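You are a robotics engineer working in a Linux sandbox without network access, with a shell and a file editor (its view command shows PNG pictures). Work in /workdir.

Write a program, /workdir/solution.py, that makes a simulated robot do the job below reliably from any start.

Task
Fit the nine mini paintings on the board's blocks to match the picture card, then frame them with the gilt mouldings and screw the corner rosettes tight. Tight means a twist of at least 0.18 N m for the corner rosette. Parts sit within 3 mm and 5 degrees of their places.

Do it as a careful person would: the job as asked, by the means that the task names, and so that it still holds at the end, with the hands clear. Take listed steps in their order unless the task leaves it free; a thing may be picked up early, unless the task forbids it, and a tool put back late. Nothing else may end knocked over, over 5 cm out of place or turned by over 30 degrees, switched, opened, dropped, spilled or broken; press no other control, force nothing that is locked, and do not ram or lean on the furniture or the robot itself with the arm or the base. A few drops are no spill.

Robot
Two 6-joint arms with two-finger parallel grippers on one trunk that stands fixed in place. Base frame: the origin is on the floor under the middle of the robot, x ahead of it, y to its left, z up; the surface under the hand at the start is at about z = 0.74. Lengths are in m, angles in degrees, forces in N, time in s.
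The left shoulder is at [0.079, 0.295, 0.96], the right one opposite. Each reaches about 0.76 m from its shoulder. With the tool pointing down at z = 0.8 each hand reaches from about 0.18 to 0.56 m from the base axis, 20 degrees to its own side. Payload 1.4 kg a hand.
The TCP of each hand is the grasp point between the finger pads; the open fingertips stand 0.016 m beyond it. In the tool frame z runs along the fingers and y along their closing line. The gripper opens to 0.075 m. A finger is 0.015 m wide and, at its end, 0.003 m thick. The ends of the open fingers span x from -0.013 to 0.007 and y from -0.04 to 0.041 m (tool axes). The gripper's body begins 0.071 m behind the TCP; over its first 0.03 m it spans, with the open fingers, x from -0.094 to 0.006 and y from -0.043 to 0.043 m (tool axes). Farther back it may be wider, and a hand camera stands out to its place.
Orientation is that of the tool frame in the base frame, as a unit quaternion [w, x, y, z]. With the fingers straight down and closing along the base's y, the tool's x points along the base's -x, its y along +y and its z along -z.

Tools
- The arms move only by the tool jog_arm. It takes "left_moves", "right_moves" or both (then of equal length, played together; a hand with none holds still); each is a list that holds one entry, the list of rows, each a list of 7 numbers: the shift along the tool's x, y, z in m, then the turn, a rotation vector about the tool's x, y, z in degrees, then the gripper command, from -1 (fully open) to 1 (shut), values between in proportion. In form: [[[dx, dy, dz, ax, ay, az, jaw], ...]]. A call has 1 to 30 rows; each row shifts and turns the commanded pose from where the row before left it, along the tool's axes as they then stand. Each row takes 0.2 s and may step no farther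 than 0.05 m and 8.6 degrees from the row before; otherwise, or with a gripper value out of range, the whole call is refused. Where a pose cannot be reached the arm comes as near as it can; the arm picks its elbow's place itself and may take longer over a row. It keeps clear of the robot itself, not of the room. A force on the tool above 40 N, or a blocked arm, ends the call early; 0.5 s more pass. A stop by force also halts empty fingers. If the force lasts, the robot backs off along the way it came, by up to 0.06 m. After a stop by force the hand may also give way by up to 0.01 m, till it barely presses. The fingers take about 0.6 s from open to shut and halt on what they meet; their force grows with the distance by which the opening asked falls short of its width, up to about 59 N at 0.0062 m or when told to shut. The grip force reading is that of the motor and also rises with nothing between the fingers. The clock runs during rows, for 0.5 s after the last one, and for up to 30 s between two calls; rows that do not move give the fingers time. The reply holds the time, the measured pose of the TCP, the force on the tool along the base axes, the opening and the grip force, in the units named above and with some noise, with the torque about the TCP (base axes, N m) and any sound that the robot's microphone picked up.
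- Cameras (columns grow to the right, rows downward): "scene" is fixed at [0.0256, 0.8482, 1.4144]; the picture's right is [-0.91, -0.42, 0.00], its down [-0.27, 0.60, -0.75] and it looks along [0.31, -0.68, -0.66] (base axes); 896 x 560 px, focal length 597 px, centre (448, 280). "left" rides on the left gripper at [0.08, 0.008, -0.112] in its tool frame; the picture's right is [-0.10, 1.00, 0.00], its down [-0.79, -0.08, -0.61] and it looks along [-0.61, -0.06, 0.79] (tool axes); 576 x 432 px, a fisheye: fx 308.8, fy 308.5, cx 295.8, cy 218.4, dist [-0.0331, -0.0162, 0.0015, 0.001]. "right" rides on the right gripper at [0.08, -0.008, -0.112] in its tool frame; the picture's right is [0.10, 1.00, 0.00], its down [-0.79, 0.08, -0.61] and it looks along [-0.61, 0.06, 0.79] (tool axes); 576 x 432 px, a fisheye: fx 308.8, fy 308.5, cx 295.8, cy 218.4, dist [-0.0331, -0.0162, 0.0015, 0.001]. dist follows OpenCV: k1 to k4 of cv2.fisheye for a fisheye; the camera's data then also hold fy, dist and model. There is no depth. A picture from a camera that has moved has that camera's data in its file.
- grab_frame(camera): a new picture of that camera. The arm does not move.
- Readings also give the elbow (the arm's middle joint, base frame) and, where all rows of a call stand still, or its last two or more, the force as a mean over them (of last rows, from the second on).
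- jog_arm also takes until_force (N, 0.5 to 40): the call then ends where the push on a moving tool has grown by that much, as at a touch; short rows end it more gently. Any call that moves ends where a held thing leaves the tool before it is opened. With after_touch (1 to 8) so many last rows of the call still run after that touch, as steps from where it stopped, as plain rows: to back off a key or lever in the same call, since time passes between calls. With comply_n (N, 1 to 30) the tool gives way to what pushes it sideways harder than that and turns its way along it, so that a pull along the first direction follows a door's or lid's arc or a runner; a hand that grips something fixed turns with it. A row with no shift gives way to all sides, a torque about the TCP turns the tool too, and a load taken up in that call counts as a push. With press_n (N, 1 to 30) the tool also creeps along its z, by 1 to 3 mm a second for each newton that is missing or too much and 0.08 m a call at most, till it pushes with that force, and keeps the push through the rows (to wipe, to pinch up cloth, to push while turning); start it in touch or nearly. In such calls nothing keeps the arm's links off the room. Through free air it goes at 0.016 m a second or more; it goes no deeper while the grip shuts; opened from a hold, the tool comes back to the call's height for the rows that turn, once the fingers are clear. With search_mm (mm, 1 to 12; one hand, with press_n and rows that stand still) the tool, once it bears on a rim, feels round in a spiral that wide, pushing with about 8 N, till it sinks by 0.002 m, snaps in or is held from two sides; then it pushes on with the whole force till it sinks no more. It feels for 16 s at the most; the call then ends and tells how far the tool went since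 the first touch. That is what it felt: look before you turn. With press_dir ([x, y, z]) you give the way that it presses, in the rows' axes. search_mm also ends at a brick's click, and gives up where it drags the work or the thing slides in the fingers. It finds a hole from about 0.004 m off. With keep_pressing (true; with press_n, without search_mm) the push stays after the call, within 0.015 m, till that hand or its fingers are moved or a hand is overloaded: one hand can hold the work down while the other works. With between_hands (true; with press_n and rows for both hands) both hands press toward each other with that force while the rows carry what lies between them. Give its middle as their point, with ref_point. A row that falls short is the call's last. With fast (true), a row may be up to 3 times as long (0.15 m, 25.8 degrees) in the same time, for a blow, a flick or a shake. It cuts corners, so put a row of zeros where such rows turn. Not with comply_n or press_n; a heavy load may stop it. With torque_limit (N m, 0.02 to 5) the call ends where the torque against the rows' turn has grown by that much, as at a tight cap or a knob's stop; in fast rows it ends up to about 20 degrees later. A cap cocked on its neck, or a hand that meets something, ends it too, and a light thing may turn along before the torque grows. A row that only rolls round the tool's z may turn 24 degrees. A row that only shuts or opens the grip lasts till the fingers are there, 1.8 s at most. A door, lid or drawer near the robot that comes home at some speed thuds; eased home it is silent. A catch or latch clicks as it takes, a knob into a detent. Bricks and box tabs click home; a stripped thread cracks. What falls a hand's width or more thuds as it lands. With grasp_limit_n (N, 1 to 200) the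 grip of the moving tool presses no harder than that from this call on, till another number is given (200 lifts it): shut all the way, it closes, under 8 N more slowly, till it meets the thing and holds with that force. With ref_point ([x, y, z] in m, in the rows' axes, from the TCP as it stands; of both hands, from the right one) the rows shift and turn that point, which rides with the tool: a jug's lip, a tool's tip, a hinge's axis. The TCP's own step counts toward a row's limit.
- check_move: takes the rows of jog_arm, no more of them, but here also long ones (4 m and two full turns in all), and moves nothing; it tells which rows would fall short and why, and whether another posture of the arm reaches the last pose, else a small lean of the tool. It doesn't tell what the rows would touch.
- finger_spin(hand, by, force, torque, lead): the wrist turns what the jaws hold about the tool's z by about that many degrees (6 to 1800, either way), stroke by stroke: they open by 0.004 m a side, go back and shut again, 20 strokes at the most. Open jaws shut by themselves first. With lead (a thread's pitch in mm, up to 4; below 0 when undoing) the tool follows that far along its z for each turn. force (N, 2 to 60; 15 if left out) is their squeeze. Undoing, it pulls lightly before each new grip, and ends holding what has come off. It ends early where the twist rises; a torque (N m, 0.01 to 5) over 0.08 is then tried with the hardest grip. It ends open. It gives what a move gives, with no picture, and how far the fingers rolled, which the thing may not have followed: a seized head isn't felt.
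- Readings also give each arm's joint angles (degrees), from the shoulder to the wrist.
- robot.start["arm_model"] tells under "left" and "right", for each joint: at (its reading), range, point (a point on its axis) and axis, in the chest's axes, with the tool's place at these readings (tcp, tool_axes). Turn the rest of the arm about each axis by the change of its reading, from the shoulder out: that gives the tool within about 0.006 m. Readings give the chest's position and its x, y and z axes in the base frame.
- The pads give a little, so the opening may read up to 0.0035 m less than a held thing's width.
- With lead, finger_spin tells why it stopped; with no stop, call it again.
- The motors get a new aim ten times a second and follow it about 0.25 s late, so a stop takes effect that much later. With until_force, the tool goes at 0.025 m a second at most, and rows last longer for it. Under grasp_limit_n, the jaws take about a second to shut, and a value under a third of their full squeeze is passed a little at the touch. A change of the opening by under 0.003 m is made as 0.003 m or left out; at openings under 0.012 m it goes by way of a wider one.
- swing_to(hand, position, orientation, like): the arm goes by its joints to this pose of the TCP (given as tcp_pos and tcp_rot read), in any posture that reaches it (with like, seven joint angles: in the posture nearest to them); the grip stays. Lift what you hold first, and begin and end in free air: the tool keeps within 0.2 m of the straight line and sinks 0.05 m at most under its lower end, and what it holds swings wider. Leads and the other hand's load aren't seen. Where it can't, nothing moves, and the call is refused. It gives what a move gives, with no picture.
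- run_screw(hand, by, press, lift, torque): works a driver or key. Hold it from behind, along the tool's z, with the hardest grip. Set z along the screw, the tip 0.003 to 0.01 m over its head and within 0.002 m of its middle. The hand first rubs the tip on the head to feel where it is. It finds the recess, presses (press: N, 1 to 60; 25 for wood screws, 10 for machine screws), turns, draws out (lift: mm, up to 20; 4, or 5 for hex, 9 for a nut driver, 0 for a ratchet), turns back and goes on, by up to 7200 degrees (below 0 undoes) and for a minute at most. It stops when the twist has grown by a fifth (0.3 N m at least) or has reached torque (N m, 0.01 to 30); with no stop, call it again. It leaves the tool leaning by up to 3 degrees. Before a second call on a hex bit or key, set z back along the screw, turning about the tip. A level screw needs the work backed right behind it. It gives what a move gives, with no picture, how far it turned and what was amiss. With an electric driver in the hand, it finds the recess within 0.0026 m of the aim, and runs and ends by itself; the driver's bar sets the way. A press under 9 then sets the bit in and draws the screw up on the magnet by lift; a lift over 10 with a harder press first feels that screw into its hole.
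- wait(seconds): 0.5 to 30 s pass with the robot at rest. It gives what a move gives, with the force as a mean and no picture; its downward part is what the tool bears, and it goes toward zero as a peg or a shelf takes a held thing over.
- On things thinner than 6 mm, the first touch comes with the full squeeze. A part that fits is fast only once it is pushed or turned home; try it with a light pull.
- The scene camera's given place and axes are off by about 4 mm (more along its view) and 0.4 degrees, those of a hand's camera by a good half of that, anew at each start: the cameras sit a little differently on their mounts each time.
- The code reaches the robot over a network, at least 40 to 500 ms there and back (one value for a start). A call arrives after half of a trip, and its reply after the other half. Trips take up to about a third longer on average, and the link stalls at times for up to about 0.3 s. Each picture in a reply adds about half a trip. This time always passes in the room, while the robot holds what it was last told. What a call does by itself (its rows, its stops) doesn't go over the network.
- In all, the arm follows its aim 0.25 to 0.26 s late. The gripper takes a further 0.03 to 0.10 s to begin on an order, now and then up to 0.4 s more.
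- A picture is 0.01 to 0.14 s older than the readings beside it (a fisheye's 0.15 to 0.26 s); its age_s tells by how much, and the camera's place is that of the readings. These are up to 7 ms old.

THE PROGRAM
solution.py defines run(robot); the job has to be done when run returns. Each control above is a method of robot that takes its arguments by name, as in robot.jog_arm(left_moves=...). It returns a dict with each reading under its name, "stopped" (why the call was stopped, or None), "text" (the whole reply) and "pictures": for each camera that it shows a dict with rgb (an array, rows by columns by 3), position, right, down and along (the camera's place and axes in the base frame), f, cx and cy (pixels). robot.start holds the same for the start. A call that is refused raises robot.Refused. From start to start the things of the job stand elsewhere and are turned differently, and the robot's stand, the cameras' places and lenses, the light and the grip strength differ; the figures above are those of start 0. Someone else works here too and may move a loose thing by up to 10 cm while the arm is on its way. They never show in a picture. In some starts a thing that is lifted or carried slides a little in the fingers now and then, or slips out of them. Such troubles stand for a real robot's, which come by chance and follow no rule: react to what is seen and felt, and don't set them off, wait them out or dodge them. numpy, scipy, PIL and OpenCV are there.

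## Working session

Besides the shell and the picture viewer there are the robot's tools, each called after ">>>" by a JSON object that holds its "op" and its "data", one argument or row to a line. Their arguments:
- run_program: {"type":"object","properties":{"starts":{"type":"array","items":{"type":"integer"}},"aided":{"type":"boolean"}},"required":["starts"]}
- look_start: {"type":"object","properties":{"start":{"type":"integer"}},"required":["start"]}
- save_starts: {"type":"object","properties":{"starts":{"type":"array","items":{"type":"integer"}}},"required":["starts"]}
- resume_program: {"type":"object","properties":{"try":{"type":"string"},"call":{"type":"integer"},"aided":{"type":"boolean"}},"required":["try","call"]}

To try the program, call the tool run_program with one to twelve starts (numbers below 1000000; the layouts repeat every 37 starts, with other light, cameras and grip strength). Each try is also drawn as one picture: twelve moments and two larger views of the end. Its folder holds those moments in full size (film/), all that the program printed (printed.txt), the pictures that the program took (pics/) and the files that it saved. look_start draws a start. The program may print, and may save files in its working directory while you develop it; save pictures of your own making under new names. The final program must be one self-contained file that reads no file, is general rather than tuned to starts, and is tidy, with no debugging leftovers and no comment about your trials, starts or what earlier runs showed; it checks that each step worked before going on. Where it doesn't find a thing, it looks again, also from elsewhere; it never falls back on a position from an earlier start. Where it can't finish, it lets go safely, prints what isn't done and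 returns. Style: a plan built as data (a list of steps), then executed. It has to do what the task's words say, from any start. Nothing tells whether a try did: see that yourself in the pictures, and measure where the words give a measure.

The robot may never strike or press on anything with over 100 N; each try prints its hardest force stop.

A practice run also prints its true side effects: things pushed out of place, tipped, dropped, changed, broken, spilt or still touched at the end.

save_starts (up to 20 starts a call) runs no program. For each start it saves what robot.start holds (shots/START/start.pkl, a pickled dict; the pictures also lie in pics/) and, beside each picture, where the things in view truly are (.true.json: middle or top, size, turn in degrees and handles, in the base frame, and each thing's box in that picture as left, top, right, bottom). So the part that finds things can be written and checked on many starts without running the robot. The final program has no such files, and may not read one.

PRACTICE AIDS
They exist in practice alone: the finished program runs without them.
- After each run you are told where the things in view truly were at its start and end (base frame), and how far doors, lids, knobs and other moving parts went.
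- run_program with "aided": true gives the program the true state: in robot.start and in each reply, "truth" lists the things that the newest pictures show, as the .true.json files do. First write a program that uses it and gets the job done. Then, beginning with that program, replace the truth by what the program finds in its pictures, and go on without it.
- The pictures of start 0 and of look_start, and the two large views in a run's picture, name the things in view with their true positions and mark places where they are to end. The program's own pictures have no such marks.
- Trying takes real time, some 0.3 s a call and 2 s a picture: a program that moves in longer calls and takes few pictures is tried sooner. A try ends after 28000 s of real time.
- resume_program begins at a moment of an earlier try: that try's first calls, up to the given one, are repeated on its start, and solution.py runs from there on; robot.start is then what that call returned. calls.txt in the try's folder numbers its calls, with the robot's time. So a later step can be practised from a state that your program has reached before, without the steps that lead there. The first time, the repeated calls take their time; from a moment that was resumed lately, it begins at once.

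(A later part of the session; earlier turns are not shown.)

```bash
cd /workdir; ls; wc -l src/*.py; ls runs | tail -20
```

```text
dev
pics
runs
shots
solution.py
src
start0
tmp
  109 src/a_geometry.py
  195 src/b_arm.py
  148 src/c_shapes.py
  248 src/d_vision.py
   64 src/e_calibration.py
  314 src/f_scene.py
  152 src/g_room.py
  551 src/h_job.py
   79 src/i_plan.py
 1860 total
019_start9
020_start9
021_start9
022_start9
023_start9
024_start9
025_start9
026_start9
027_start9
028_start9
029_start9
030_start9
031_start1
031_start12
031_start2
031_start20
031_start23
031_start27
031_start32
031_start6
```

```bash
cd /workdir; cat src/a_geometry.py src/b_arm.py src/c_shapes.py
```

```text
"""Fits nine mini paintings on a board as a picture card shows them, frames them with four
mouldings and screws four rosettes tight.

The hand cameras find all things by their known shapes, and views of the board calibrate the arms.
The job is a list of steps (see make_plan); each step looks again, acts and checks its result.
Lengths are in metres and angles in radians; a pose is a 4 x 4 matrix.
"""
from contextlib import suppress
from dataclasses import dataclass, replace
from functools import cached_property, partial
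from itertools import groupby, product

import cv2
import numpy as np
from numpy.linalg import inv, norm
from scipy.optimize import least_squares
from scipy.spatial.transform import Rotation

MM = 0.001
DEG = np.pi / 180
QUARTER = np.pi / 2
X, Y, Z = range(3)
TABLE = 0.74


class Setback(Exception):
    """Something did not go as planned; the step may be tried again."""


# ---------------------------------------------------------------------------------------- poses

def shift(x=0.0, y=0.0, z=0.0):
    offset = np.stack(np.broadcast_arrays(x, y, z), -1)
    pose = np.tile(np.eye(4), offset.shape[:-1] + (1, 1))
    pose[..., :3, 3] = offset
    return pose


def turn(axis, angle):
    pose = np.tile(np.eye(4), np.shape(angle) + (1, 1))
    i, j = (axis + 1) % 3, (axis + 2) % 3
    pose[..., i, i] = pose[..., j, j] = np.cos(angle)
    pose[..., j, i] = np.sin(angle)
    pose[..., i, j] = -np.sin(angle)
    return pose


def upright(x, y, z, yaw):
    return shift(x, y, z) @ turn(Z, yaw)


def stance(x, y, z, heading, tilt):
    """A hand's pose: its heading, and its tilt back toward its camera, in degrees."""
    return upright(x, y, z, np.multiply(heading, DEG)) @ turn(Y, np.multiply(tilt, -DEG))


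def motion(step):
    """The pose that a shift and a rotation vector (six numbers) stand for."""
    pose = shift(*step[:3])
    pose[:3, :3] = Rotation.from_rotvec(step[3:]).as_matrix()
    return pose


def step_of(pose):
    """The inverse of motion."""
    return np.concatenate([pose[..., :3, 3], Rotation.from_matrix(pose[..., :3, :3]).as_rotvec()], -1)


def place_of(pose):
    return pose[..., :3, 3]


def yaw_of(pose):
    return np.arctan2(pose[..., 1, 0], pose[..., 0, 0])


def lean_of(pose):
    return np.arccos(np.clip(pose[..., 2, 2], -1, 1))


def levelled(pose):
    return upright(*place_of(pose), yaw_of(pose))


def miss(pose, place):
    """How far a pose is from a place: sideways and upward, and by which angle."""
    step = step_of(inv(place) @ pose)
    return norm(step[:2]), step[2], norm(step[3:])


def apply(pose, points):
    return np.asarray(points) @ np.swapaxes(pose[..., :3, :3], -1, -2) + (
        place_of(pose) if pose.ndim == 2 else place_of(pose)[..., None, :])


def wrap(angle, period=2 * np.pi):
    return (angle + period / 2) % period - period / 2


def unit(vectors):
    return vectors / (norm(vectors, axis=-1, keepdims=True) + 1e-12)


def rigid(axes, place):
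    """The pose with the given place whose axes come nearest to the given columns."""
    left, _, right = np.linalg.svd(axes)
    pose = shift(*place)
    pose[:3, :3] = left @ right
    return pose
# ----------------------------------------------------------------------------------------- arms
# A hand's frame lies between the ends of the fingers: z runs up the fingers, y along their
# closing line and x away from the hand's camera.

SHOULDER_OUT, UPPER_ARM, FOREARM_OUT, FOREARM, WRIST = 0.02, 0.264, -0.06, 0.245, 0.074
KINK = np.arctan2(-FOREARM_OUT, FOREARM)
WRIST_TO_TCP = shift(0.044, 0, 0.1664)
TCP_TO_HAND = shift(0.0025, 0, 0.016) @ turn(Y, np.pi)
JOINT_LOW = np.array([-100, -85, 20, -84, -84, -114]) * DEG
JOINT_HIGH = np.array([100, 114, 168, 84, 84, 114]) * DEG
BACKLASH = np.array([0.145, 0.058, 0.056, 0.02, 0.07, 0.048]) * DEG
FRICTION_LAG = np.array([0.08, 0.64, 0.32, 0.12, 0.2, 0.17]) * DEG + BACKLASH
STEADY_ELBOW = 35 * DEG
FULLY_OPEN = 0.075
FLEX = 0.15 * MM  # how far the fingertips give for each newton, unseen by the motors
# How far off a calibration may be: six joints, the base's place and lean, the camera's mount.
CALIBRATION_SPREAD = np.array([3 * DEG] * 6 + [6 * MM] * 3 + [0.5 * DEG] * 2 + [1.5 * MM] * 3 + [0.3 * DEG] * 3)


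def camera_pose(picture):
    return rigid(np.array([picture[axis] for axis in ("right", "down", "along")]).T, picture["position"])


class Arm:
    """One arm: its calibrated kinematics, and moves that make up for the friction of its joints."""

    def __init__(self, robot, name):
        self.robot, self.name = robot, name
        self.side = 1 if name == "left" else -1
        self.base = shift(0.06, 0.3 * self.side, 0.96)
        self.calibration, self.frame = np.zeros(len(CALIBRATION_SPREAD)), np.eye(4)
        self.joints, self.sag = np.zeros(6), np.zeros(6)
        self.read(robot.start)
        self.aim = self.motors
        self.given_mount = inv(self.tcp_at(self.motors) @ TCP_TO_HAND) @ camera_pose(robot.start["pictures"][name])
        self.opening = FULLY_OPEN
        self.fingertips = self.held = self.load = None

    def tcp_at(self, joints):
        """Where the motors put the TCP at these joint angles."""
        q = np.moveaxis(joints, -1, 0)
        return (self.base @ turn(Z, q[0]) @ shift(SHOULDER_OUT) @ turn(Y, q[1]) @ shift(z=UPPER_ARM)
                @ turn(Y, q[2]) @ shift(FOREARM_OUT, 0, FOREARM) @ turn(Y, q[3]) @ shift(z=WRIST)
                @ turn(X, q[4]) @ turn(Z, q[5]) @ WRIST_TO_TCP)

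    def base_error(self):
        return self.frame @ self.base @ motion(np.append(self.calibration[6:11], 0)) @ inv(self.base)

    def hand_at(self, joints):
        """Where the hand truly is at these joint readings."""
        return self.base_error() @ self.tcp_at(joints + self.calibration[:6]) @ TCP_TO_HAND

    def mount(self):
        return shift(*self.calibration[11:14]) @ self.given_mount @ motion(np.r_[0, 0, 0, self.calibration[14:]])

    def solve(self, hand, limit=JOINT_LOW[2] - KINK):
        """Joint readings for hand poses, and how much reach is to spare (below 0: it falls short)."""
        wrist = inv(self.base_error() @ self.base) @ hand @ inv(WRIST_TO_TCP @ TCP_TO_HAND)
        x, y, z = np.moveaxis(place_of(wrist), -1, 0)
        swing = np.arctan2(y, x)
        axes = turn(Z, -swing) @ wrist
        pitch = np.arctan2(axes[..., 0, 2], axes[..., 2, 2]) % (2 * np.pi)
        sway = -np.arcsin(np.clip(axes[..., 1, 2], -1, 1))
        roll = np.arctan2(axes[..., 1, 0], axes[..., 1, 1])
        out = np.hypot(x, y) - SHOULDER_OUT - WRIST * np.sin(pitch)
        up = z - WRIST * np.cos(pitch)
        lower = np.hypot(FOREARM_OUT, FOREARM)
        longest = UPPER_ARM ** 2 + lower ** 2 + 2 * UPPER_ARM * lower * np.cos(limit)
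        spare = np.sqrt(np.maximum(longest - up ** 2, 0)) - out
        out = out + np.minimum(spare, 0)
        bend = np.arccos(np.clip((out ** 2 + up ** 2 - UPPER_ARM ** 2 - lower ** 2) / (2 * UPPER_ARM * lower), -1, 1))
        shoulder = np.arctan2(out, up) - np.arctan2(lower * np.sin(bend), UPPER_ARM + lower * np.cos(bend))
        joints = np.stack([swing, shoulder, bend + KINK, pitch - shoulder - bend - KINK, sway, roll], -1)
        return joints - self.calibration[:6], spare

    def reaches(self, hand, margin=0.0):
        """Whether the hand can take these poses, with some length and angle to spare."""
        joints, spare = self.solve(hand)
        room = np.minimum(joints - JOINT_LOW, JOINT_HIGH - joints)[..., [0, 1, 3, 4, 5]].min(-1)
        return (spare >= margin) & (room >= margin * 5) & (joints[..., 2] <= JOINT_HIGH[2])

    def meets_body(self, hands, points):
        """Whether these points of the hand come too near the robot's platform or the arm's own column."""
        nominal = self.tcp_at(self.solve(hands)[0]) @ TCP_TO_HAND
        x, y, z = np.moveaxis(np.concatenate([apply(nominal, points), apply(hands, points) + (0.01, 0, 0.01)], -2), -1, 0)
        return ((x < 0.176) & (abs(y) < 0.46) & (z < 0.875) | (np.hypot(x - 0.06, abs(y) - 0.3) < 0.085)).any(-1)

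    def read(self, reply):
        """Takes in a reply; the TCP's reading refines the coarser joint readings."""
        self.posture = list(reply[self.name + "_joint angles"])
        angles, sign = np.array(self.posture) * DEG, -self.side
        joints = np.array([sign * angles[0], angles[1], angles[3], angles[4],
                           sign * (angles[5] - QUARTER), sign * angles[6]])
        w, *xyz = reply[self.name + "_tcp_rot"]
        tcp = rigid(Rotation.from_quat([*xyz, w]).as_matrix(), reply[self.name + "_tcp_pos"])
        errors = step_of(inv(tcp) @ self.tcp_at(joints + np.vstack([np.zeros(6), np.eye(6) * 1e-5])))
        errors /= [0.1 * MM] * 3 + [0.06 * DEG] * 3
        slopes = np.vstack([(errors[1:] - errors[0]).T / 1e-5, np.eye(6) / (0.04 * DEG)])
        self.set_motors(joints - np.linalg.lstsq(slopes, np.append(errors[0], np.zeros(6)), rcond=None)[0])
        self.gap = reply[self.name + "_gripper_width"]
        self.force = np.array(reply[self.name + "_wrist_force"])
        self.torque = np.array(reply[self.name + "_ft_torque"])

    def read_camera(self, picture):
        """Takes in the camera's place that comes with a picture: it is newer than the last reply."""
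        hand = self.base_error() @ camera_pose(picture) @ inv(self.given_mount)
        self.set_motors(self.solve(hand, limit=0)[0] + self.calibration[:6])

    def set_motors(self, angles):
        """The joints trail their motors by the play in their gears."""
        self.motors, self.joints = angles, np.clip(self.joints, angles - BACKLASH, angles + BACKLASH)

    @property
    def hand(self):
        return self.hand_at(self.joints)

    def pause(self, seconds):
        self.read(self.robot.wait(seconds=seconds))

    def send(self, aims, **options):
        """Plays joint aims as rows of jog_arm. Returns why it stopped early, or None."""
        jaw = float(np.clip(1 - 2 * self.opening / FULLY_OPEN, -1, 1))
        for first in range(0, len(aims), 30):
            chunk = np.vstack([self.aim, aims[first:first + 30]])
            tcps = self.tcp_at(chunk)
            steps = step_of(inv(tcps[:-1]) @ tcps[1:]) / ([1] * 3 + [DEG] * 3)
            fast = norm(steps[:, :3], axis=1).max() > 0.049 or norm(steps[:, 3:], axis=1).max() > 8.5
            reply = self.robot.jog_arm(**{self.name + "_moves": [[[*row, jaw] for row in steps.tolist()]]},
                                       **options, **({"fast": True} if fast else {}))
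            self.read(reply)
            stopped = reply["stopped"] or next((key for key in reply if "out of reach" in key), None)
            self.aim = chunk[-1]
            if stopped:
                self.pause(0.5)
                self.aim = self.motors
                return stopped
        return None

    def follow(self, path, rest=1, free=True, **options):
        """Follows joint angles; each aim leads its joint by the lag that friction and weight cause.
        In free air, the lag that remains corrects the guess of what the weight does."""
        path = np.vstack([self.joints, path])
        way = np.clip((self.aim - self.joints - self.sag) / FRICTION_LAG, -1, 1)
        aims = []
        for before, joints in zip(path, path[1:]):
            way = np.clip(way + (joints - before) / (0.05 * DEG), -1, 1)
            aims.append(np.clip(joints + self.sag + way * FRICTION_LAG, JOINT_LOW - 3 * DEG, JOINT_HIGH + 3 * DEG))
            if free:
                self.joints = np.clip(self.joints, joints - 0.5 * DEG, joints + 0.5 * DEG)
        stopped = self.send(np.array(aims + aims[-1:] * rest), **options)
        if stopped:
            raise Setback(stopped)
        if free and self.joints[2] > STEADY_ELBOW:
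            lag = self.aim - self.joints
            moved = (self.joints - path[0]) * way > 0.05 * DEG
            sag = np.where(moved, (self.sag + lag - way * FRICTION_LAG) / 2, self.sag)
            self.sag = np.clip(np.clip(sag, lag - 1.3 * FRICTION_LAG, lag + 1.3 * FRICTION_LAG), -2 * DEG, 2 * DEG)

    def route(self, waypoints, stride=0.045, start=None):
        """Joint angles along straight lines through hand poses; the roll keeps within its range."""
        path = [self.joints if start is None else self.solve(start)[0]]
        for goal in waypoints:
            joints = np.array([path[-1], self.solve(goal)[0]])
            ends = self.hand_at(joints)
            angles = Rotation.from_matrix(ends[:, :3, :3]).as_euler("ZYX")
            angles[:, 0] = joints[:, 0] - joints[:, 5] + wrap(angles[:, 0] - joints[:, 0] + joints[:, 5])
            count = 1 + int(max(norm(np.diff(place_of(ends), axis=0)) / stride, norm(np.diff(angles, axis=0)) / (15 * DEG)))
            yaw, pitch, roll = np.linspace(*angles, count + 1)[1:].T
            poses = upright(*np.linspace(*place_of(ends), count + 1)[1:].T, yaw) @ turn(Y, pitch) @ turn(X, roll)
            path.extend(np.clip(self.solve(poses)[0], JOINT_LOW - DEG, JOINT_HIGH + DEG))
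        return np.array(path[1:])

    def go(self, *waypoints, stride=0.045, **options):
        self.follow(self.route(waypoints, stride), **options)

    def settle(self, goal, within, tries=3):
        """Corrects small errors until the fingertips are at the goal, within a distance or one for each axis."""
        for _ in range(tries):
            error = step_of(inv(goal) @ self.hand)
            if norm(error[:3] / within) < 1 and norm(error[3:]) < np.max(within) * 20:
                break
            self.go(goal)

    def grip(self, opening, **options):
        self.opening = opening
        self.send(np.array([self.aim] * 2), **options)

    def reset_aim(self):
        """Sets the aim outright: a stop or a tool of the robot moves it by an unknown amount."""
        aim = self.joints + self.sag
        tcp = self.tcp_at(aim)
        *xyz, w = Rotation.from_matrix(tcp[:3, :3]).as_quat().tolist()
        with suppress(self.robot.Refused):
            self.read(self.robot.swing_to(hand=self.name, position=place_of(tcp).tolist(), orientation=[w, *xyz], like=self.posture))
            self.aim = aim
# --------------------------------------------------------------------------------------- shapes
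# Each thing's frame lies under its middle, with z up. A shape is a list of upright prisms.

BLUE, WOOD, DARK, BLOCK = (105, 135, 165), (175, 120, 70), (62, 52, 45), (225, 165, 100)
GOLD, RED, WHITE, GREY = (165, 120, 42), (150, 30, 35), (225, 215, 195), (130, 135, 140)
BOARD_HALF, BOARD_TOP, MAT_HALF, MAT_TOP = 0.127, 0.012, 0.1025, 0.0159
BLOCK_HALF, BLOCK_TOP, BLOCK_PITCH = 0.0144, 0.0228, 0.066
STUD_OUT, STUD_TOP = 0.1147, 0.0335
TILE_HALF, TILE_PITCH = 0.027, 0.071
CELLS = list(product((1, 0, -1), repeat=2))


@dataclass
class Prism:
    """An outline (counter-clockwise) between two heights, in a colour on a ground. Without a ground the
    colour is a picture, and the edges may show as any step of colour. A dark side shows its upper
    edge as well as its lower one. Heights, ground and darkness may be given side by side."""
    outline: np.ndarray
    bottom: object
    top: object
    colour: object
    ground: object
    spacing: float = 4 * MM
    dark_sides: object = False

    @cached_property
    def rim(self):
        """Points along the outline, the outward direction at each, and the number of its side."""
        points, outward, sides = [], [], []
        for side, (start, end) in enumerate(zip(self.outline, np.roll(self.outline, -1, 0))):
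            count = max(1, round(norm(end - start) / self.spacing))
            inset = (count > 4) * np.linspace(0.3, -0.3, count)
            points.extend(start + (end - start) * ((np.arange(count) + 0.5 + inset) / count)[:, None])
            outward.extend([unit(end - start) @ [[0, -1, 0], [1, 0, 0]]] * count)
            sides.extend([side] * count)
        return np.array(points), np.array(outward), np.array(sides)

    @cached_property
    def hull(self):
        points = np.vstack([self.outline, self.rim[0][::3]])
        return np.vstack([np.c_[points, np.full(len(points), z)] for z in (np.min(self.bottom), np.max(self.top))])

    def covers(self, points, margin=0.0):
        """Whether these points (x, y) lie within the outline, widened by a margin."""
        outward = unit(np.roll(self.outline, -1, 0) - self.outline) @ [[0, -1], [1, 0]]
        return (points @ outward.T < (self.outline * outward).sum(1) + margin).all(-1)

    def moved(self, pose):
        return replace(self, outline=self.outline @ pose[:2, :2].T + pose[:2, 3],
                       bottom=np.add(self.bottom, pose[2, 3]), top=np.add(self.top, pose[2, 3]))


def box(half_x, half_y=None, x=0.0, y=0.0):
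    return np.array([(1, 1), (-1, 1), (-1, -1), (1, -1)]) * (half_x, half_y or half_x) + (x, y)


def disc(radius, sides):
    angles = np.arange(sides) * 2 * np.pi / sides
    return np.c_[np.cos(angles), np.sin(angles)] * radius


def painting_shape(art):
    return [Prism(box(0.0251), 0, 0.012, art, None, 2 * MM, True)]


BOARD = [Prism(box(BOARD_HALF), 0.003, BOARD_TOP, WOOD, BLUE, 7 * MM),
         Prism(box(MAT_HALF), 0.0128, MAT_TOP, DARK, WOOD, 6 * MM),
         *(Prism(box(BLOCK_HALF, None, i * BLOCK_PITCH, j * BLOCK_PITCH), BLOCK_TOP, BLOCK_TOP, BLOCK, DARK)
           for i, j in CELLS)]
STUDS = [Prism(box(0.007, None, x, y), BOARD_TOP, STUD_TOP, GREY, WOOD) for x, y in box(STUD_OUT)]
MOULDING_SHAPE = [Prism(np.array([(126.5, 11.9), (-126.5, 11.9), (-102.7, -11.9), (102.7, -11.9)]) * MM,
                        0, (0.013, 0.0125, 0.012, 0.0125), GOLD, BLUE, 3 * MM, (False, True, False, True))]
MOULDING_ENDS = np.array([(-0.1, 0, 0), (0.1, 0, 0)])
LAID_MOULDING = [replace(MOULDING_SHAPE[0], bottom=(-0.009, 0, MAT_TOP - BOARD_TOP, 0), ground=(BLUE, GOLD, DARK, GOLD))]
OUTER_EDGE, INNER_EDGE = ([replace(LAID_MOULDING[0], ground=ground)] for ground in ((BLUE, GOLD, GOLD, GOLD), (GOLD, GOLD, DARK, GOLD)))
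ROSETTE_SHAPE = [Prism(disc(0.016, 48), 0, 0.0093, GOLD, BLUE), Prism(disc(0.0049, 16), 0.0122, 0.0126, RED, GOLD)]
SET_ROSETTE = [replace(ROSETTE_SHAPE[0], ground=GOLD)]
GEM = [replace(ROSETTE_SHAPE[1], outline=disc(0.0049, 32))]
CARD = [Prism(box(0.1365), 0, 0, GOLD, WHITE, 10 * MM), Prism(box(0.1106), 0, 0, DARK, GOLD, 8 * MM),
        *(Prism(box(TILE_HALF, None, i * TILE_PITCH, j * TILE_PITCH), 0, 0, GREY, DARK, 8 * MM) for i, j in CELLS)]
CARD_SHEET = np.c_[box(0.215, 0.154, 0.06), np.zeros(4)]
CARD_STAND = turn(X, 60 * DEG) @ shift(0, 0.153)
FINGERTIP = np.array([(0, 38.0), (7, 35.7), (12, 42.7), (0, 40.5)]) * MM
FINGERTIPS = [Prism(outline, 0, 0, (45, 42, 40), GREY, 0.7 * MM) for outline in (FINGERTIP, FINGERTIP[::-1] * (1, -1))]
FINGERTIP_PLANE = shift(-0.0035) @ turn(Y, -QUARTER)


@dataclass(eq=False)
class Kind:
    """A kind of part: its width between the fingers, how far above its foot the fingertips hold it,
    the hand's greatest tilt when fitting it, how the hand may stand to it (degrees) and where along it,
    and its turns that look different."""
    name: str
    width: float
    depth: float
    most_tilt: float
    headings: tuple
    offsets: tuple = (0,)
    yaws: tuple = (0,)

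    @cached_property
    def grips(self):
        """The heading, offset and tilt of each grasp."""
        return np.array(list(product(self.headings, self.offsets, TILTS))).T

    @cached_property
    def grasps(self):
        """The hand's pose on the part in each grasp."""
        heading, offset, tilt = self.grips
        return turn(Z, heading * DEG) @ stance(offset, 0, self.depth + PINCH, 0, tilt) @ shift(z=-PINCH)


TILTS = (-25, -15, 0, 10, 20, 30, 40, 47)
PINCH = 3 * MM
PAINTING = Kind("painting", 0.05, 3 * MM, 20, (0, 90, 180, 270), yaws=tuple(range(0, 360, 15)))
MOULDING = Kind("moulding", 0.024, 7 * MM, 30, (0, 180), (-0.055, 0, 0.055), tuple(range(0, 180, 4)))
ROSETTE = Kind("rosette", 0.032, 2.5 * MM, 10, (0,))
NUDGE = replace(MOULDING, width=0, depth=3 * MM, offsets=(0,))
MIDDLE_BLOCK = replace(PAINTING, name="board", width=2 * BLOCK_HALF, depth=MAT_TOP + 2 * MM)
MIDDLE_PAINTING = replace(PAINTING, name="board", depth=MAT_TOP + 4 * MM)

# Where the parts belong, in the board's frame; the top of the card's picture points away from the robot.
PAINTING_PLACES = [upright(row * BLOCK_PITCH, column * BLOCK_PITCH, MAT_TOP, -QUARTER) for row, column in CELLS]
MOULDING_PLACES = [turn(Z, quarters * QUARTER) @ shift(0, STUD_OUT, BOARD_TOP) for quarters in (3, 0, 2, 1)]
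ROSETTE_PLACES = [shift(x, y, STUD_TOP) for x, y in box(STUD_OUT)]
SUNK, SEATED = -2 * MM, -8 * MM  # a rosette's height over its place when on its stud, and when screwed home


def finger_points(gap, side):
    """Points whose hull hides as much of a hand camera's picture as one finger does."""
    return np.array([(-0.0035, 0, 0), (0.0035, 0, 0), (-0.0035, 0.003, 0), (0.0035, 0.003, 0), (-0.003, 0.02, 0.055),
                     (0.004, 0, 0.072), (0.004, 0.033, 0.071), (0.06, 0, 0.072), (0.06, 0.025, 0.072)]
                    ) * (1, side, 1) + (0, side * gap / 2, 0)


def palm_points(gap):
    half = max(0.045, gap / 2 + 0.022)
    return np.array(list(product((0.004, 0.096), (-half, half), (0.072, 0.125))))


def hand_cloud(gap):
    """Points all over the fingers, the gripper's body and the camera, in the hand's frame."""
    tip = np.array([(-3.5, 0, 0), (3.5, 0, 0), (-3.5, 3, 0), (3.5, 3, 0)]) * MM
    root = np.array([(4, 0, 72), (60, 0, 72), (-3, 28, 72), (75, 25, 72)]) * MM
    finger = np.vstack([tip + (root - tip) * share for share in (0, 0.07, 0.15, 0.25, 0.4, 0.6, 0.8, 1)]) + (0, gap / 2, 0)
    body = list(product((0.004, 0.05, 0.096), (-0.06, 0, 0.06), (0.072, 0.1, 0.125)))
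    camera = np.vstack([np.eye(3), -np.eye(3)]) * 0.016 + (-0.0775, 0, 0.128)
    return np.vstack([finger, finger * (1, -1, 1), body, camera, [(-0.03, 0, 0.125), (0.13, 0, 0.2)]])
```

```bash
cd /workdir; cat src/d_vision.py src/e_calibration.py
```

```text
# --------------------------------------------------------------------------------------- vision

OPPONENT = np.array([(0.2, 0.2, 0.2), (0.7, 0, -0.7), (-0.6, 1.2, -0.6)], np.float32).T


@dataclass
class Fit:
    """A pose found in a picture, its covariance, and the number and share of edges that bear it out."""
    pose: np.ndarray
    covariance: np.ndarray
    count: int
    support: float


class View:
    """One picture of a hand camera, with the arm's state at that moment."""

    def __init__(self, arm, picture):
        self.arm, self.joints, self.lens = arm, arm.joints.copy(), picture
        self.rgb = cv2.GaussianBlur(picture["rgb"].astype(np.float32), (0, 0), 0.6)
        rows, columns = np.indices(self.rgb.shape[:2])
        self.clear = (np.hypot((columns - picture["cx"]) / picture["f"], (rows - picture["cy"]) / picture["fy"]) < 0.93
                      ).astype(np.uint8)
        for points in (finger_points(arm.gap, 1), finger_points(arm.gap, -1), palm_points(arm.gap)):
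            self.clear = self.without([apply(self.hand, points)])

    @property
    def hand(self):
        return self.arm.hand_at(self.joints)

    @property
    def camera(self):
        return self.hand @ self.arm.mount()

    def pixels(self, points):
        x, y, z = np.moveaxis(apply(inv(self.camera), points), -1, 0)
        off_axis = np.hypot(x, y) + 1e-12
        angle = np.minimum(np.arctan2(off_axis, z), 1.4)
        scale = angle * np.polyval([*self.lens["dist"][::-1], 1], angle ** 2) / off_axis
        return np.stack([self.lens["f"] * x * scale + self.lens["cx"], self.lens["fy"] * y * scale + self.lens["cy"]], -1)

    def without(self, bodies):
        """The mask of usable pixels, less those that the hulls of these sets of points cover."""
        clear = self.clear.copy()
        for points in bodies:
            corners = points[cv2.convexHull(self.pixels(points).astype(np.float32), returnPoints=False)[:, 0]]
            border = np.linspace(corners, np.roll(corners, -1, 0), 8, axis=1).reshape(-1, 3)
            border = np.round(self.pixels(border)).astype(np.int32)
            cv2.polylines(cv2.fillPoly(clear, [border], 0), [border], True, 0, 5)
        return clear

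    def shows(self, points, hands=None):
        """Whether these points are in plain sight, or would be with the hand in other poses."""
        pixels = self.pixels(points if hands is None else apply(self.hand @ inv(hands), points))
        return sample(self.clear, pixels.reshape(-1, len(points), 2)).reshape(pixels.shape[:-1]) > 0

    def steepness(self, pose):
        """The sine of the angle at which the camera looks down on a place."""
        return unit(place_of(self.camera) - place_of(pose))[2]

    def flatten(self, plane, half, grain, clear=None):
        """The picture as it falls on a plane (columns along its x, rows along its y), and where it is usable."""
        steps = [np.arange(-round(h / grain), round(h / grain) + 1) * grain for h in np.broadcast_to(half, 2)]
        x, y = np.meshgrid(*steps)
        pixels = self.pixels(apply(plane, np.stack([x, y, 0 * x], -1)))
        return sample(self.rgb, pixels), sample(self.clear if clear is None else clear, pixels).astype(np.float32)


def sample(image, pixels):
    return cv2.remap(image, pixels.astype(np.float32), None, cv2.INTER_LINEAR)


def contrasts(rgb, usable, width):
    """Local colour contrast: it hardly depends on exposure, colour cast or shade."""
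    def mean(sigma):
        return cv2.GaussianBlur(logs, (0, 0), sigma) / (cv2.GaussianBlur(usable, (0, 0), sigma)[..., None] + 1e-4)
    logs = np.log(rgb + 8) @ OPPONENT * usable[..., None]
    contrast = 5 * (mean(0.6) - mean(width))
    return contrast / np.sqrt(1 + (contrast ** 2).sum(-1, keepdims=True)) * usable[..., None]


class Pattern:
    """What a thing looks like from above, for finding it roughly anywhere on a plane."""

    def __init__(self, shape, grain, width):
        self.outline, self.grain, self.width = shape[0].outline, grain, width
        self.reach = int(norm(shape[0].outline, axis=1).max() / grain + 2 * width)
        size = 8 * self.reach + 1
        rgb, self.footprint = np.full((size, size, 3), shape[0].ground or BLUE, np.float32), np.zeros((size, size), np.float32)
        for prism in shape:
            corners = np.round(prism.outline / grain * 4).astype(np.int32) + 4 * self.reach
            cv2.fillPoly(self.footprint, [corners], 1)
            if prism.ground:
                cv2.fillPoly(rgb, [corners], prism.colour)
            else:
                warp = cv2.getAffineTransform(np.float32(box(0.5, None, 0.5, 0.5)[:3] * (len(prism.colour) - 1)), np.float32(corners[:3]))
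                cv2.warpAffine(prism.colour, warp, (size, size), rgb, borderMode=cv2.BORDER_TRANSPARENT)
        rgb = cv2.GaussianBlur(rgb, (0, 0), 1.5)[::4, ::4]
        self.footprint = cv2.dilate(self.footprint[::4, ::4], np.ones((2 * int(width) + 1,) * 2))
        self.contrasts = contrasts(rgb, np.ones_like(self.footprint), width) * self.footprint[..., None]

    def turned(self, yaw):
        warp = cv2.getRotationMatrix2D((self.reach, self.reach), -yaw / DEG, 1)
        return [cv2.warpAffine(layer, warp, self.footprint.shape) for layer in (self.contrasts, self.footprint)]


def search(view, patterns, plane, half, yaws, most=1, clear=None):
    """The best matches of each pattern on a plane: (score up to 1, pattern's index, pose on the plane)."""
    grain, reach = patterns[0].grain, patterns[0].reach
    seen = contrasts(*view.flatten(plane, np.add(half, reach * grain), grain, clear), patterns[0].width)
    scores = np.zeros((len(patterns), len(yaws), seen.shape[0] - 2 * reach, seen.shape[1] - 2 * reach), np.float32)
    for k, yaw in enumerate(yaws):
        turned = [pattern.turned(yaw) for pattern in patterns]
        energy = cv2.matchTemplate((seen ** 2).sum(-1), turned[0][1], cv2.TM_CCORR)
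        for index, (wanted, _) in enumerate(turned):
            scores[index, k] = 2 * cv2.matchTemplate(seen, wanted, cv2.TM_CCORR) / (energy + (wanted ** 2).sum())
    matches = []
    for index, score in enumerate(scores):
        best = score.max(0)
        for _ in range(most):
            row, column = np.unravel_index(best.argmax(), best.shape)
            x, y = (np.array([column, row]) - np.array(best.shape[::-1]) // 2) * grain
            pose = upright(x, y, 0, yaws[score[:, row, column].argmax()])
            matches.append((float(best[row, column]), index, plane @ pose))
            taken = 1.8 * patterns[index].outline @ pose[:2, :2].T / grain + (column, row)
            cv2.fillPoly(best, [np.round(taken).astype(np.int32)], -1)
    return sorted(matches, key=lambda match: -match[0])


def visible_edges(shape, eye):
    """Edge points that an eye sees, their outward directions and the colour steps across them (0: any)."""
    edges = []
    for index, prism in enumerate(shape):
        points, outward, sides = prism.rim
        bottoms, tops, dark = (np.broadcast_to(value, len(prism.outline))[sides] for value in (prism.bottom, prism.top, prism.dark_sides))
        facing = ((eye[:2] - points) * outward[:, :2]).sum(1) > 0
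        steps, shown = 0 * outward, sides >= 0
        if prism.ground:
            change = np.log(np.broadcast_to(np.add(prism.ground, 8), (len(prism.outline), 3))[sides] / np.add(prism.colour, 8))
            steps, shown = change - 0.7 * change.mean(1, keepdims=True), change.any(1)
            steps /= (steps * change).sum(1, keepdims=True) + 1e-9
        for heights, chosen in ((np.where(facing, bottoms, tops), shown), (tops, shown & facing & dark)):
            edges.append(np.c_[points, heights, outward, steps, [index] * len(points)][chosen])
    edges = np.vstack(edges)
    for index, prism in enumerate(shape):
        below = np.flatnonzero((edges[:, 2] < np.min(prism.top) - 0.5 * MM) & (edges[:, 9] != index) & np.less(prism.bottom, prism.top).all())
        points = edges[below, :3]
        through = points + (eye - points) * ((np.min(prism.top) - points[:, 2:]) / (eye[2] - points[:, 2:]))
        edges = np.delete(edges, below[prism.covers(np.linspace(points, through, 4)[1:, :, :2], 1.5 * MM).any(0)], 0)
    return np.split(edges[:, :9], 3, axis=1)


class Probes:
    """The picture along short lines across the edges of a shape at a supposed pose."""

    def __init__(self, view, shape, pose, clear, length):
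        points, outward, steps = visible_edges(shape, apply(inv(pose), place_of(view.camera)))
        pixels = view.pixels(apply(pose, points))
        along, out = (view.pixels(apply(pose, points + 1e-4 * way)) - pixels for way in (np.cross((0, 0, 1), outward), outward))
        across = unit(along[:, ::-1] * (1, -1))
        across *= np.sign((across * out).sum(1))[:, None]
        self.tolerance = np.hypot(1, 0.5 * MM * (across * out).sum(1) / 1e-4)
        self.offsets = np.arange(-length, length + 0.25, 0.5)
        lines = pixels[:, None] + across[:, None] * np.arange(-length - 2, length + 2.25, 0.5)[:, None]
        colours, usable = sample(view.rgb, lines) + 8, sample(clear, lines)
        usable = usable[:, 2:-6] * usable[:, 6:-2]
        self.slopes = np.stack([((view.pixels(apply(pose @ motion(1e-6 * way), points)) - pixels) * across).sum(1) / 1e-6
                                for way in np.eye(6)], 1)
        change = np.log(colours[:, 8:] / colours[:, :-8])
        signed = steps.any(1)[:, None]
        strength = np.where(signed, 2 * (change * steps[:, None]).sum(-1), 5 * norm(change @ OPPONENT, axis=-1) - 0.2)
        self.strength = np.tanh(np.maximum(strength, 0)) * usable
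        self.rise = colours[:, 6:-2] - colours[:, 2:-6]
        self.weights = np.where(signed[..., None], steps[:, None], change @ OPPONENT @ OPPONENT.T) / (colours[:, 8:] + colours[:, :-8])
        self.usable = usable[:, len(self.offsets) // 2] > 0

    def score(self, steps):
        """How well the edges would agree with the picture after each of these small motions."""
        index = np.clip(np.round(2 * (steps @ self.slopes.T - self.offsets[0])), 0, len(self.offsets) - 1).astype(int)
        return self.strength[np.arange(len(self.slopes)), index].sum(1)

    def nearest(self, window):
        """The offset of the edge nearest to each line's middle, in pixels, and its strength."""
        lines = np.arange(len(self.slopes))
        peak = (self.strength * np.exp(-(self.offsets / window) ** 2 / 2)).argmax(1)
        rise = np.maximum((self.rise * self.weights[lines, peak][:, None]).sum(-1), 0) ** 2
        offset = self.offsets[peak]
        for _ in range(4):
            near = rise * np.exp(-((self.offsets - offset[:, None]) / 1.5) ** 2 / 2) + 1e-12
            offset = near @ self.offsets / near.sum(1)
        return offset, self.strength[lines, peak] * self.usable


def fit(view, shape, guess, spread, clear=None):
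    """Fits the edges of a lying shape to a picture. Spread says how far off the guess may be:
    sideways, in height (which moves a thing along the line of sight), in lean and in yaw."""
    basis = np.diag(np.array(spread)[[0, 0, 1, 2, 2, 3]])
    sight = unit(apply(inv(guess), place_of(view.camera)))
    basis[:3, 2] = sight / max(sight[2], 0.5) * spread[1]
    return fit_within(view, shape, guess, basis, view.clear if clear is None else clear)


def fit_held(view, shape, load, slide, sink, swing):
    """Fits a shape that the fingers hold: it may have slid and sunk between them, and swung about their closing line."""
    pitch = np.arctan2(load[0, 2], load[2, 2])
    heading = np.round(yaw_of(turn(Y, -pitch) @ load) / QUARTER) * QUARTER
    load = shift(load[0, 3], 0, load[2, 3]) @ turn(Y, pitch) @ turn(Z, heading)
    pinch = inv(load) @ shift(z=PINCH)
    axes = pinch[:3, :3]
    basis = np.block([[axes, np.cross(place_of(pinch), axes.T).T], [0 * axes, axes]])
    return fit_within(view, shape, view.hand @ load, basis * (slide, 0.4 * MM, sink, 0.4 * DEG, swing, 0.4 * DEG), view.clear)


def fit_within(view, shape, guess, basis, clear):
    """Fits a shape's edges to a picture; the basis holds the likely errors of the guess as its columns."""
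    prior = inv(basis @ basis.T)
    probes, step = Probes(view, shape, guess, clear, 20), np.zeros(6)
    if probes.usable.sum() < 8:
        return Fit(guess, inv(prior), 0, 0.0)
    draws = np.vstack([np.random.default_rng(0).normal(size=(400, 6)), np.kron(np.linspace(-2, 2, 16)[:, None], np.eye(6))])
    for scale in (1, 1, 0.6, 0.4, 0.25, 0.15):
        steps = np.vstack([step, step + scale * draws @ basis.T])
        step = steps[(probes.score(steps) - 0.01 * probes.usable.sum() * ((steps @ prior) * steps).sum(1)).argmax()]
        draws = np.roll(draws, 1, axis=1)
    pose = guess @ motion(step)
    for window in (4, 3, 2, 1.5, 1.5, 1.5):
        probes = Probes(view, shape, pose, clear, 8)
        offset, strength = probes.nearest(window)
        drift, step = step_of(inv(guess) @ pose), np.zeros(6)
        for _ in range(3):
            weights = strength ** 2 / (1 + ((offset - probes.slopes @ step) / (0.4 * window)) ** 2) ** 2
            covariance = inv(probes.slopes.T * weights @ probes.slopes + prior)
            step = covariance @ (probes.slopes.T * weights @ offset - prior @ drift)
        pose = pose @ motion(step)
    count = int(((abs(offset - probes.slopes @ step) < probes.tolerance) & (strength > 0.4)).sum())
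    return Fit(pose, covariance, count, count / max(probes.usable.sum(), 1))


def likeness(view, pose, arts):
    """How like each artwork (rows) a painting's face is, turned by each number of quarters (columns)."""
    def features(rgb):
        logs = cv2.GaussianBlur(np.log(rgb[3:-3, 3:-3] + 8) @ OPPONENT, (0, 0), 1.2)[seen]
        return unit((logs - logs.mean(0)).ravel())
    face, usable = view.flatten(pose @ shift(z=0.012), 0.025, 0.05 / (len(arts[0]) - 1))
    seen = usable[3:-3, 3:-3] > 0
    if seen.mean() < 0.6:
        return np.zeros((len(arts), 4))
    return np.array([[features(np.rot90(art, -quarters)) for quarters in range(4)] for art in arts]) @ features(face)
# ---------------------------------------------------------------------------------- calibration

def find_fingertips(views):
    """Where the open hand lies in its camera's frame, from the brightest pixels of several pictures."""
    view = View(views[0].arm, dict(views[0].lens, rgb=np.max([view.lens["rgb"] for view in views], 0)))
    found = fit(view, FINGERTIPS, view.hand @ FINGERTIP_PLANE, (2.5 * MM, 1.2 * MM, 0.1 * DEG, 0.1 * DEG), 1 + 0 * view.clear)
    return place_of(inv(view.camera) @ found.pose @ inv(FINGERTIP_PLANE)) if found.support > 0.55 else None


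def sight_bare_board(view, guess):
    """The fit of the empty board near a guess, or None."""
    found = fit(view, BOARD, guess, (5 * MM, 12 * MM, 3 * DEG, 3 * DEG))
    found = fit(view, BOARD, found.pose, (2 * MM, 8 * MM, 3 * DEG, 2 * DEG))
    return found if found.count > 150 and found.support > 0.7 else None


def search_bare_board(views):
    """The board's rough place on which most views agree, and those views with their fits."""
    pattern, sightings = Pattern(BOARD, 3 * MM, 4), []
    for view in views:
        match = search(view, [pattern], shift(0.45, 0, TABLE + MAT_TOP), (0.27, 0.3), np.arange(-45, 45, 5) * DEG)[0]
        found = sight_bare_board(view, match[2] @ shift(z=-MAT_TOP))
        if found:
            sightings.append((view, found))
    if not sightings:
        raise Setback("the board is not in sight")
    places = np.array([place_of(found.pose) for _, found in sightings])
    agree = norm(places[:, None] - places, axis=2) < 0.05
    best = (agree @ [found.count for _, found in sightings] + 1e-3 * np.array([found.count for _, found in sightings])).argmax()
    board = upright(*places[best, :2], TABLE, wrap(yaw_of(sightings[best][1].pose), QUARTER))
    for _, found in sightings:
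        found.pose = found.pose @ turn(Z, QUARTER * np.round((yaw_of(board) - yaw_of(found.pose)) / QUARTER))
    return board, [sighting for sighting, agrees in zip(sightings, agree[best]) if agrees]


def calibrate(arm, sightings, board, leeway=0.1):
    """Fits an arm's calibration to sightings of the board, which may lie elsewhere by some leeway.
    Returns the board's pose and how many of the sightings it bears out."""
    joints = np.array([view.joints for view, _ in sightings])
    seen = np.array([inv(view.camera) @ found.pose for view, found in sightings])
    scatter = np.diag([0.7 * MM] * 3 + [0.15 * DEG] * 3) ** 2
    weights = inv(np.linalg.cholesky([found.covariance + scatter for _, found in sightings]))

    def pose_of(values):
        return board @ upright(values[0], values[1], 0, values[2])

    def misses(values):
        arm.calibration = values[3:] * CALIBRATION_SPREAD
        return step_of(inv(arm.hand_at(joints) @ arm.mount() @ seen) @ pose_of(values))

    def errors(values):
        return np.concatenate([(weights @ misses(values)[..., None]).ravel(), values[:3] / leeway, values[3:],
                               [] if arm.fingertips is None else apply(arm.mount(), arm.fingertips) / (0.1 * MM)])

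    start = np.r_[0, 0, 0, arm.calibration / CALIBRATION_SPREAD]
    values = least_squares(errors, start, loss="soft_l1", f_scale=2, x_scale="jac", ftol=1e-4, max_nfev=40).x
    return pose_of(values), int((norm(misses(values)[:, :3], axis=1) < 5 * MM).sum())


def recalibrate(arm, views, board, leeway=0.1):
    """Sights the board in all views where the present calibration expects it, and calibrates anew."""
    sightings = [(view, sight_bare_board(view, board)) for view in views]
    sightings = [(view, found) for view, found in sightings if found]
    return calibrate(arm, sightings, board, leeway) if sightings else (board, 0)
```

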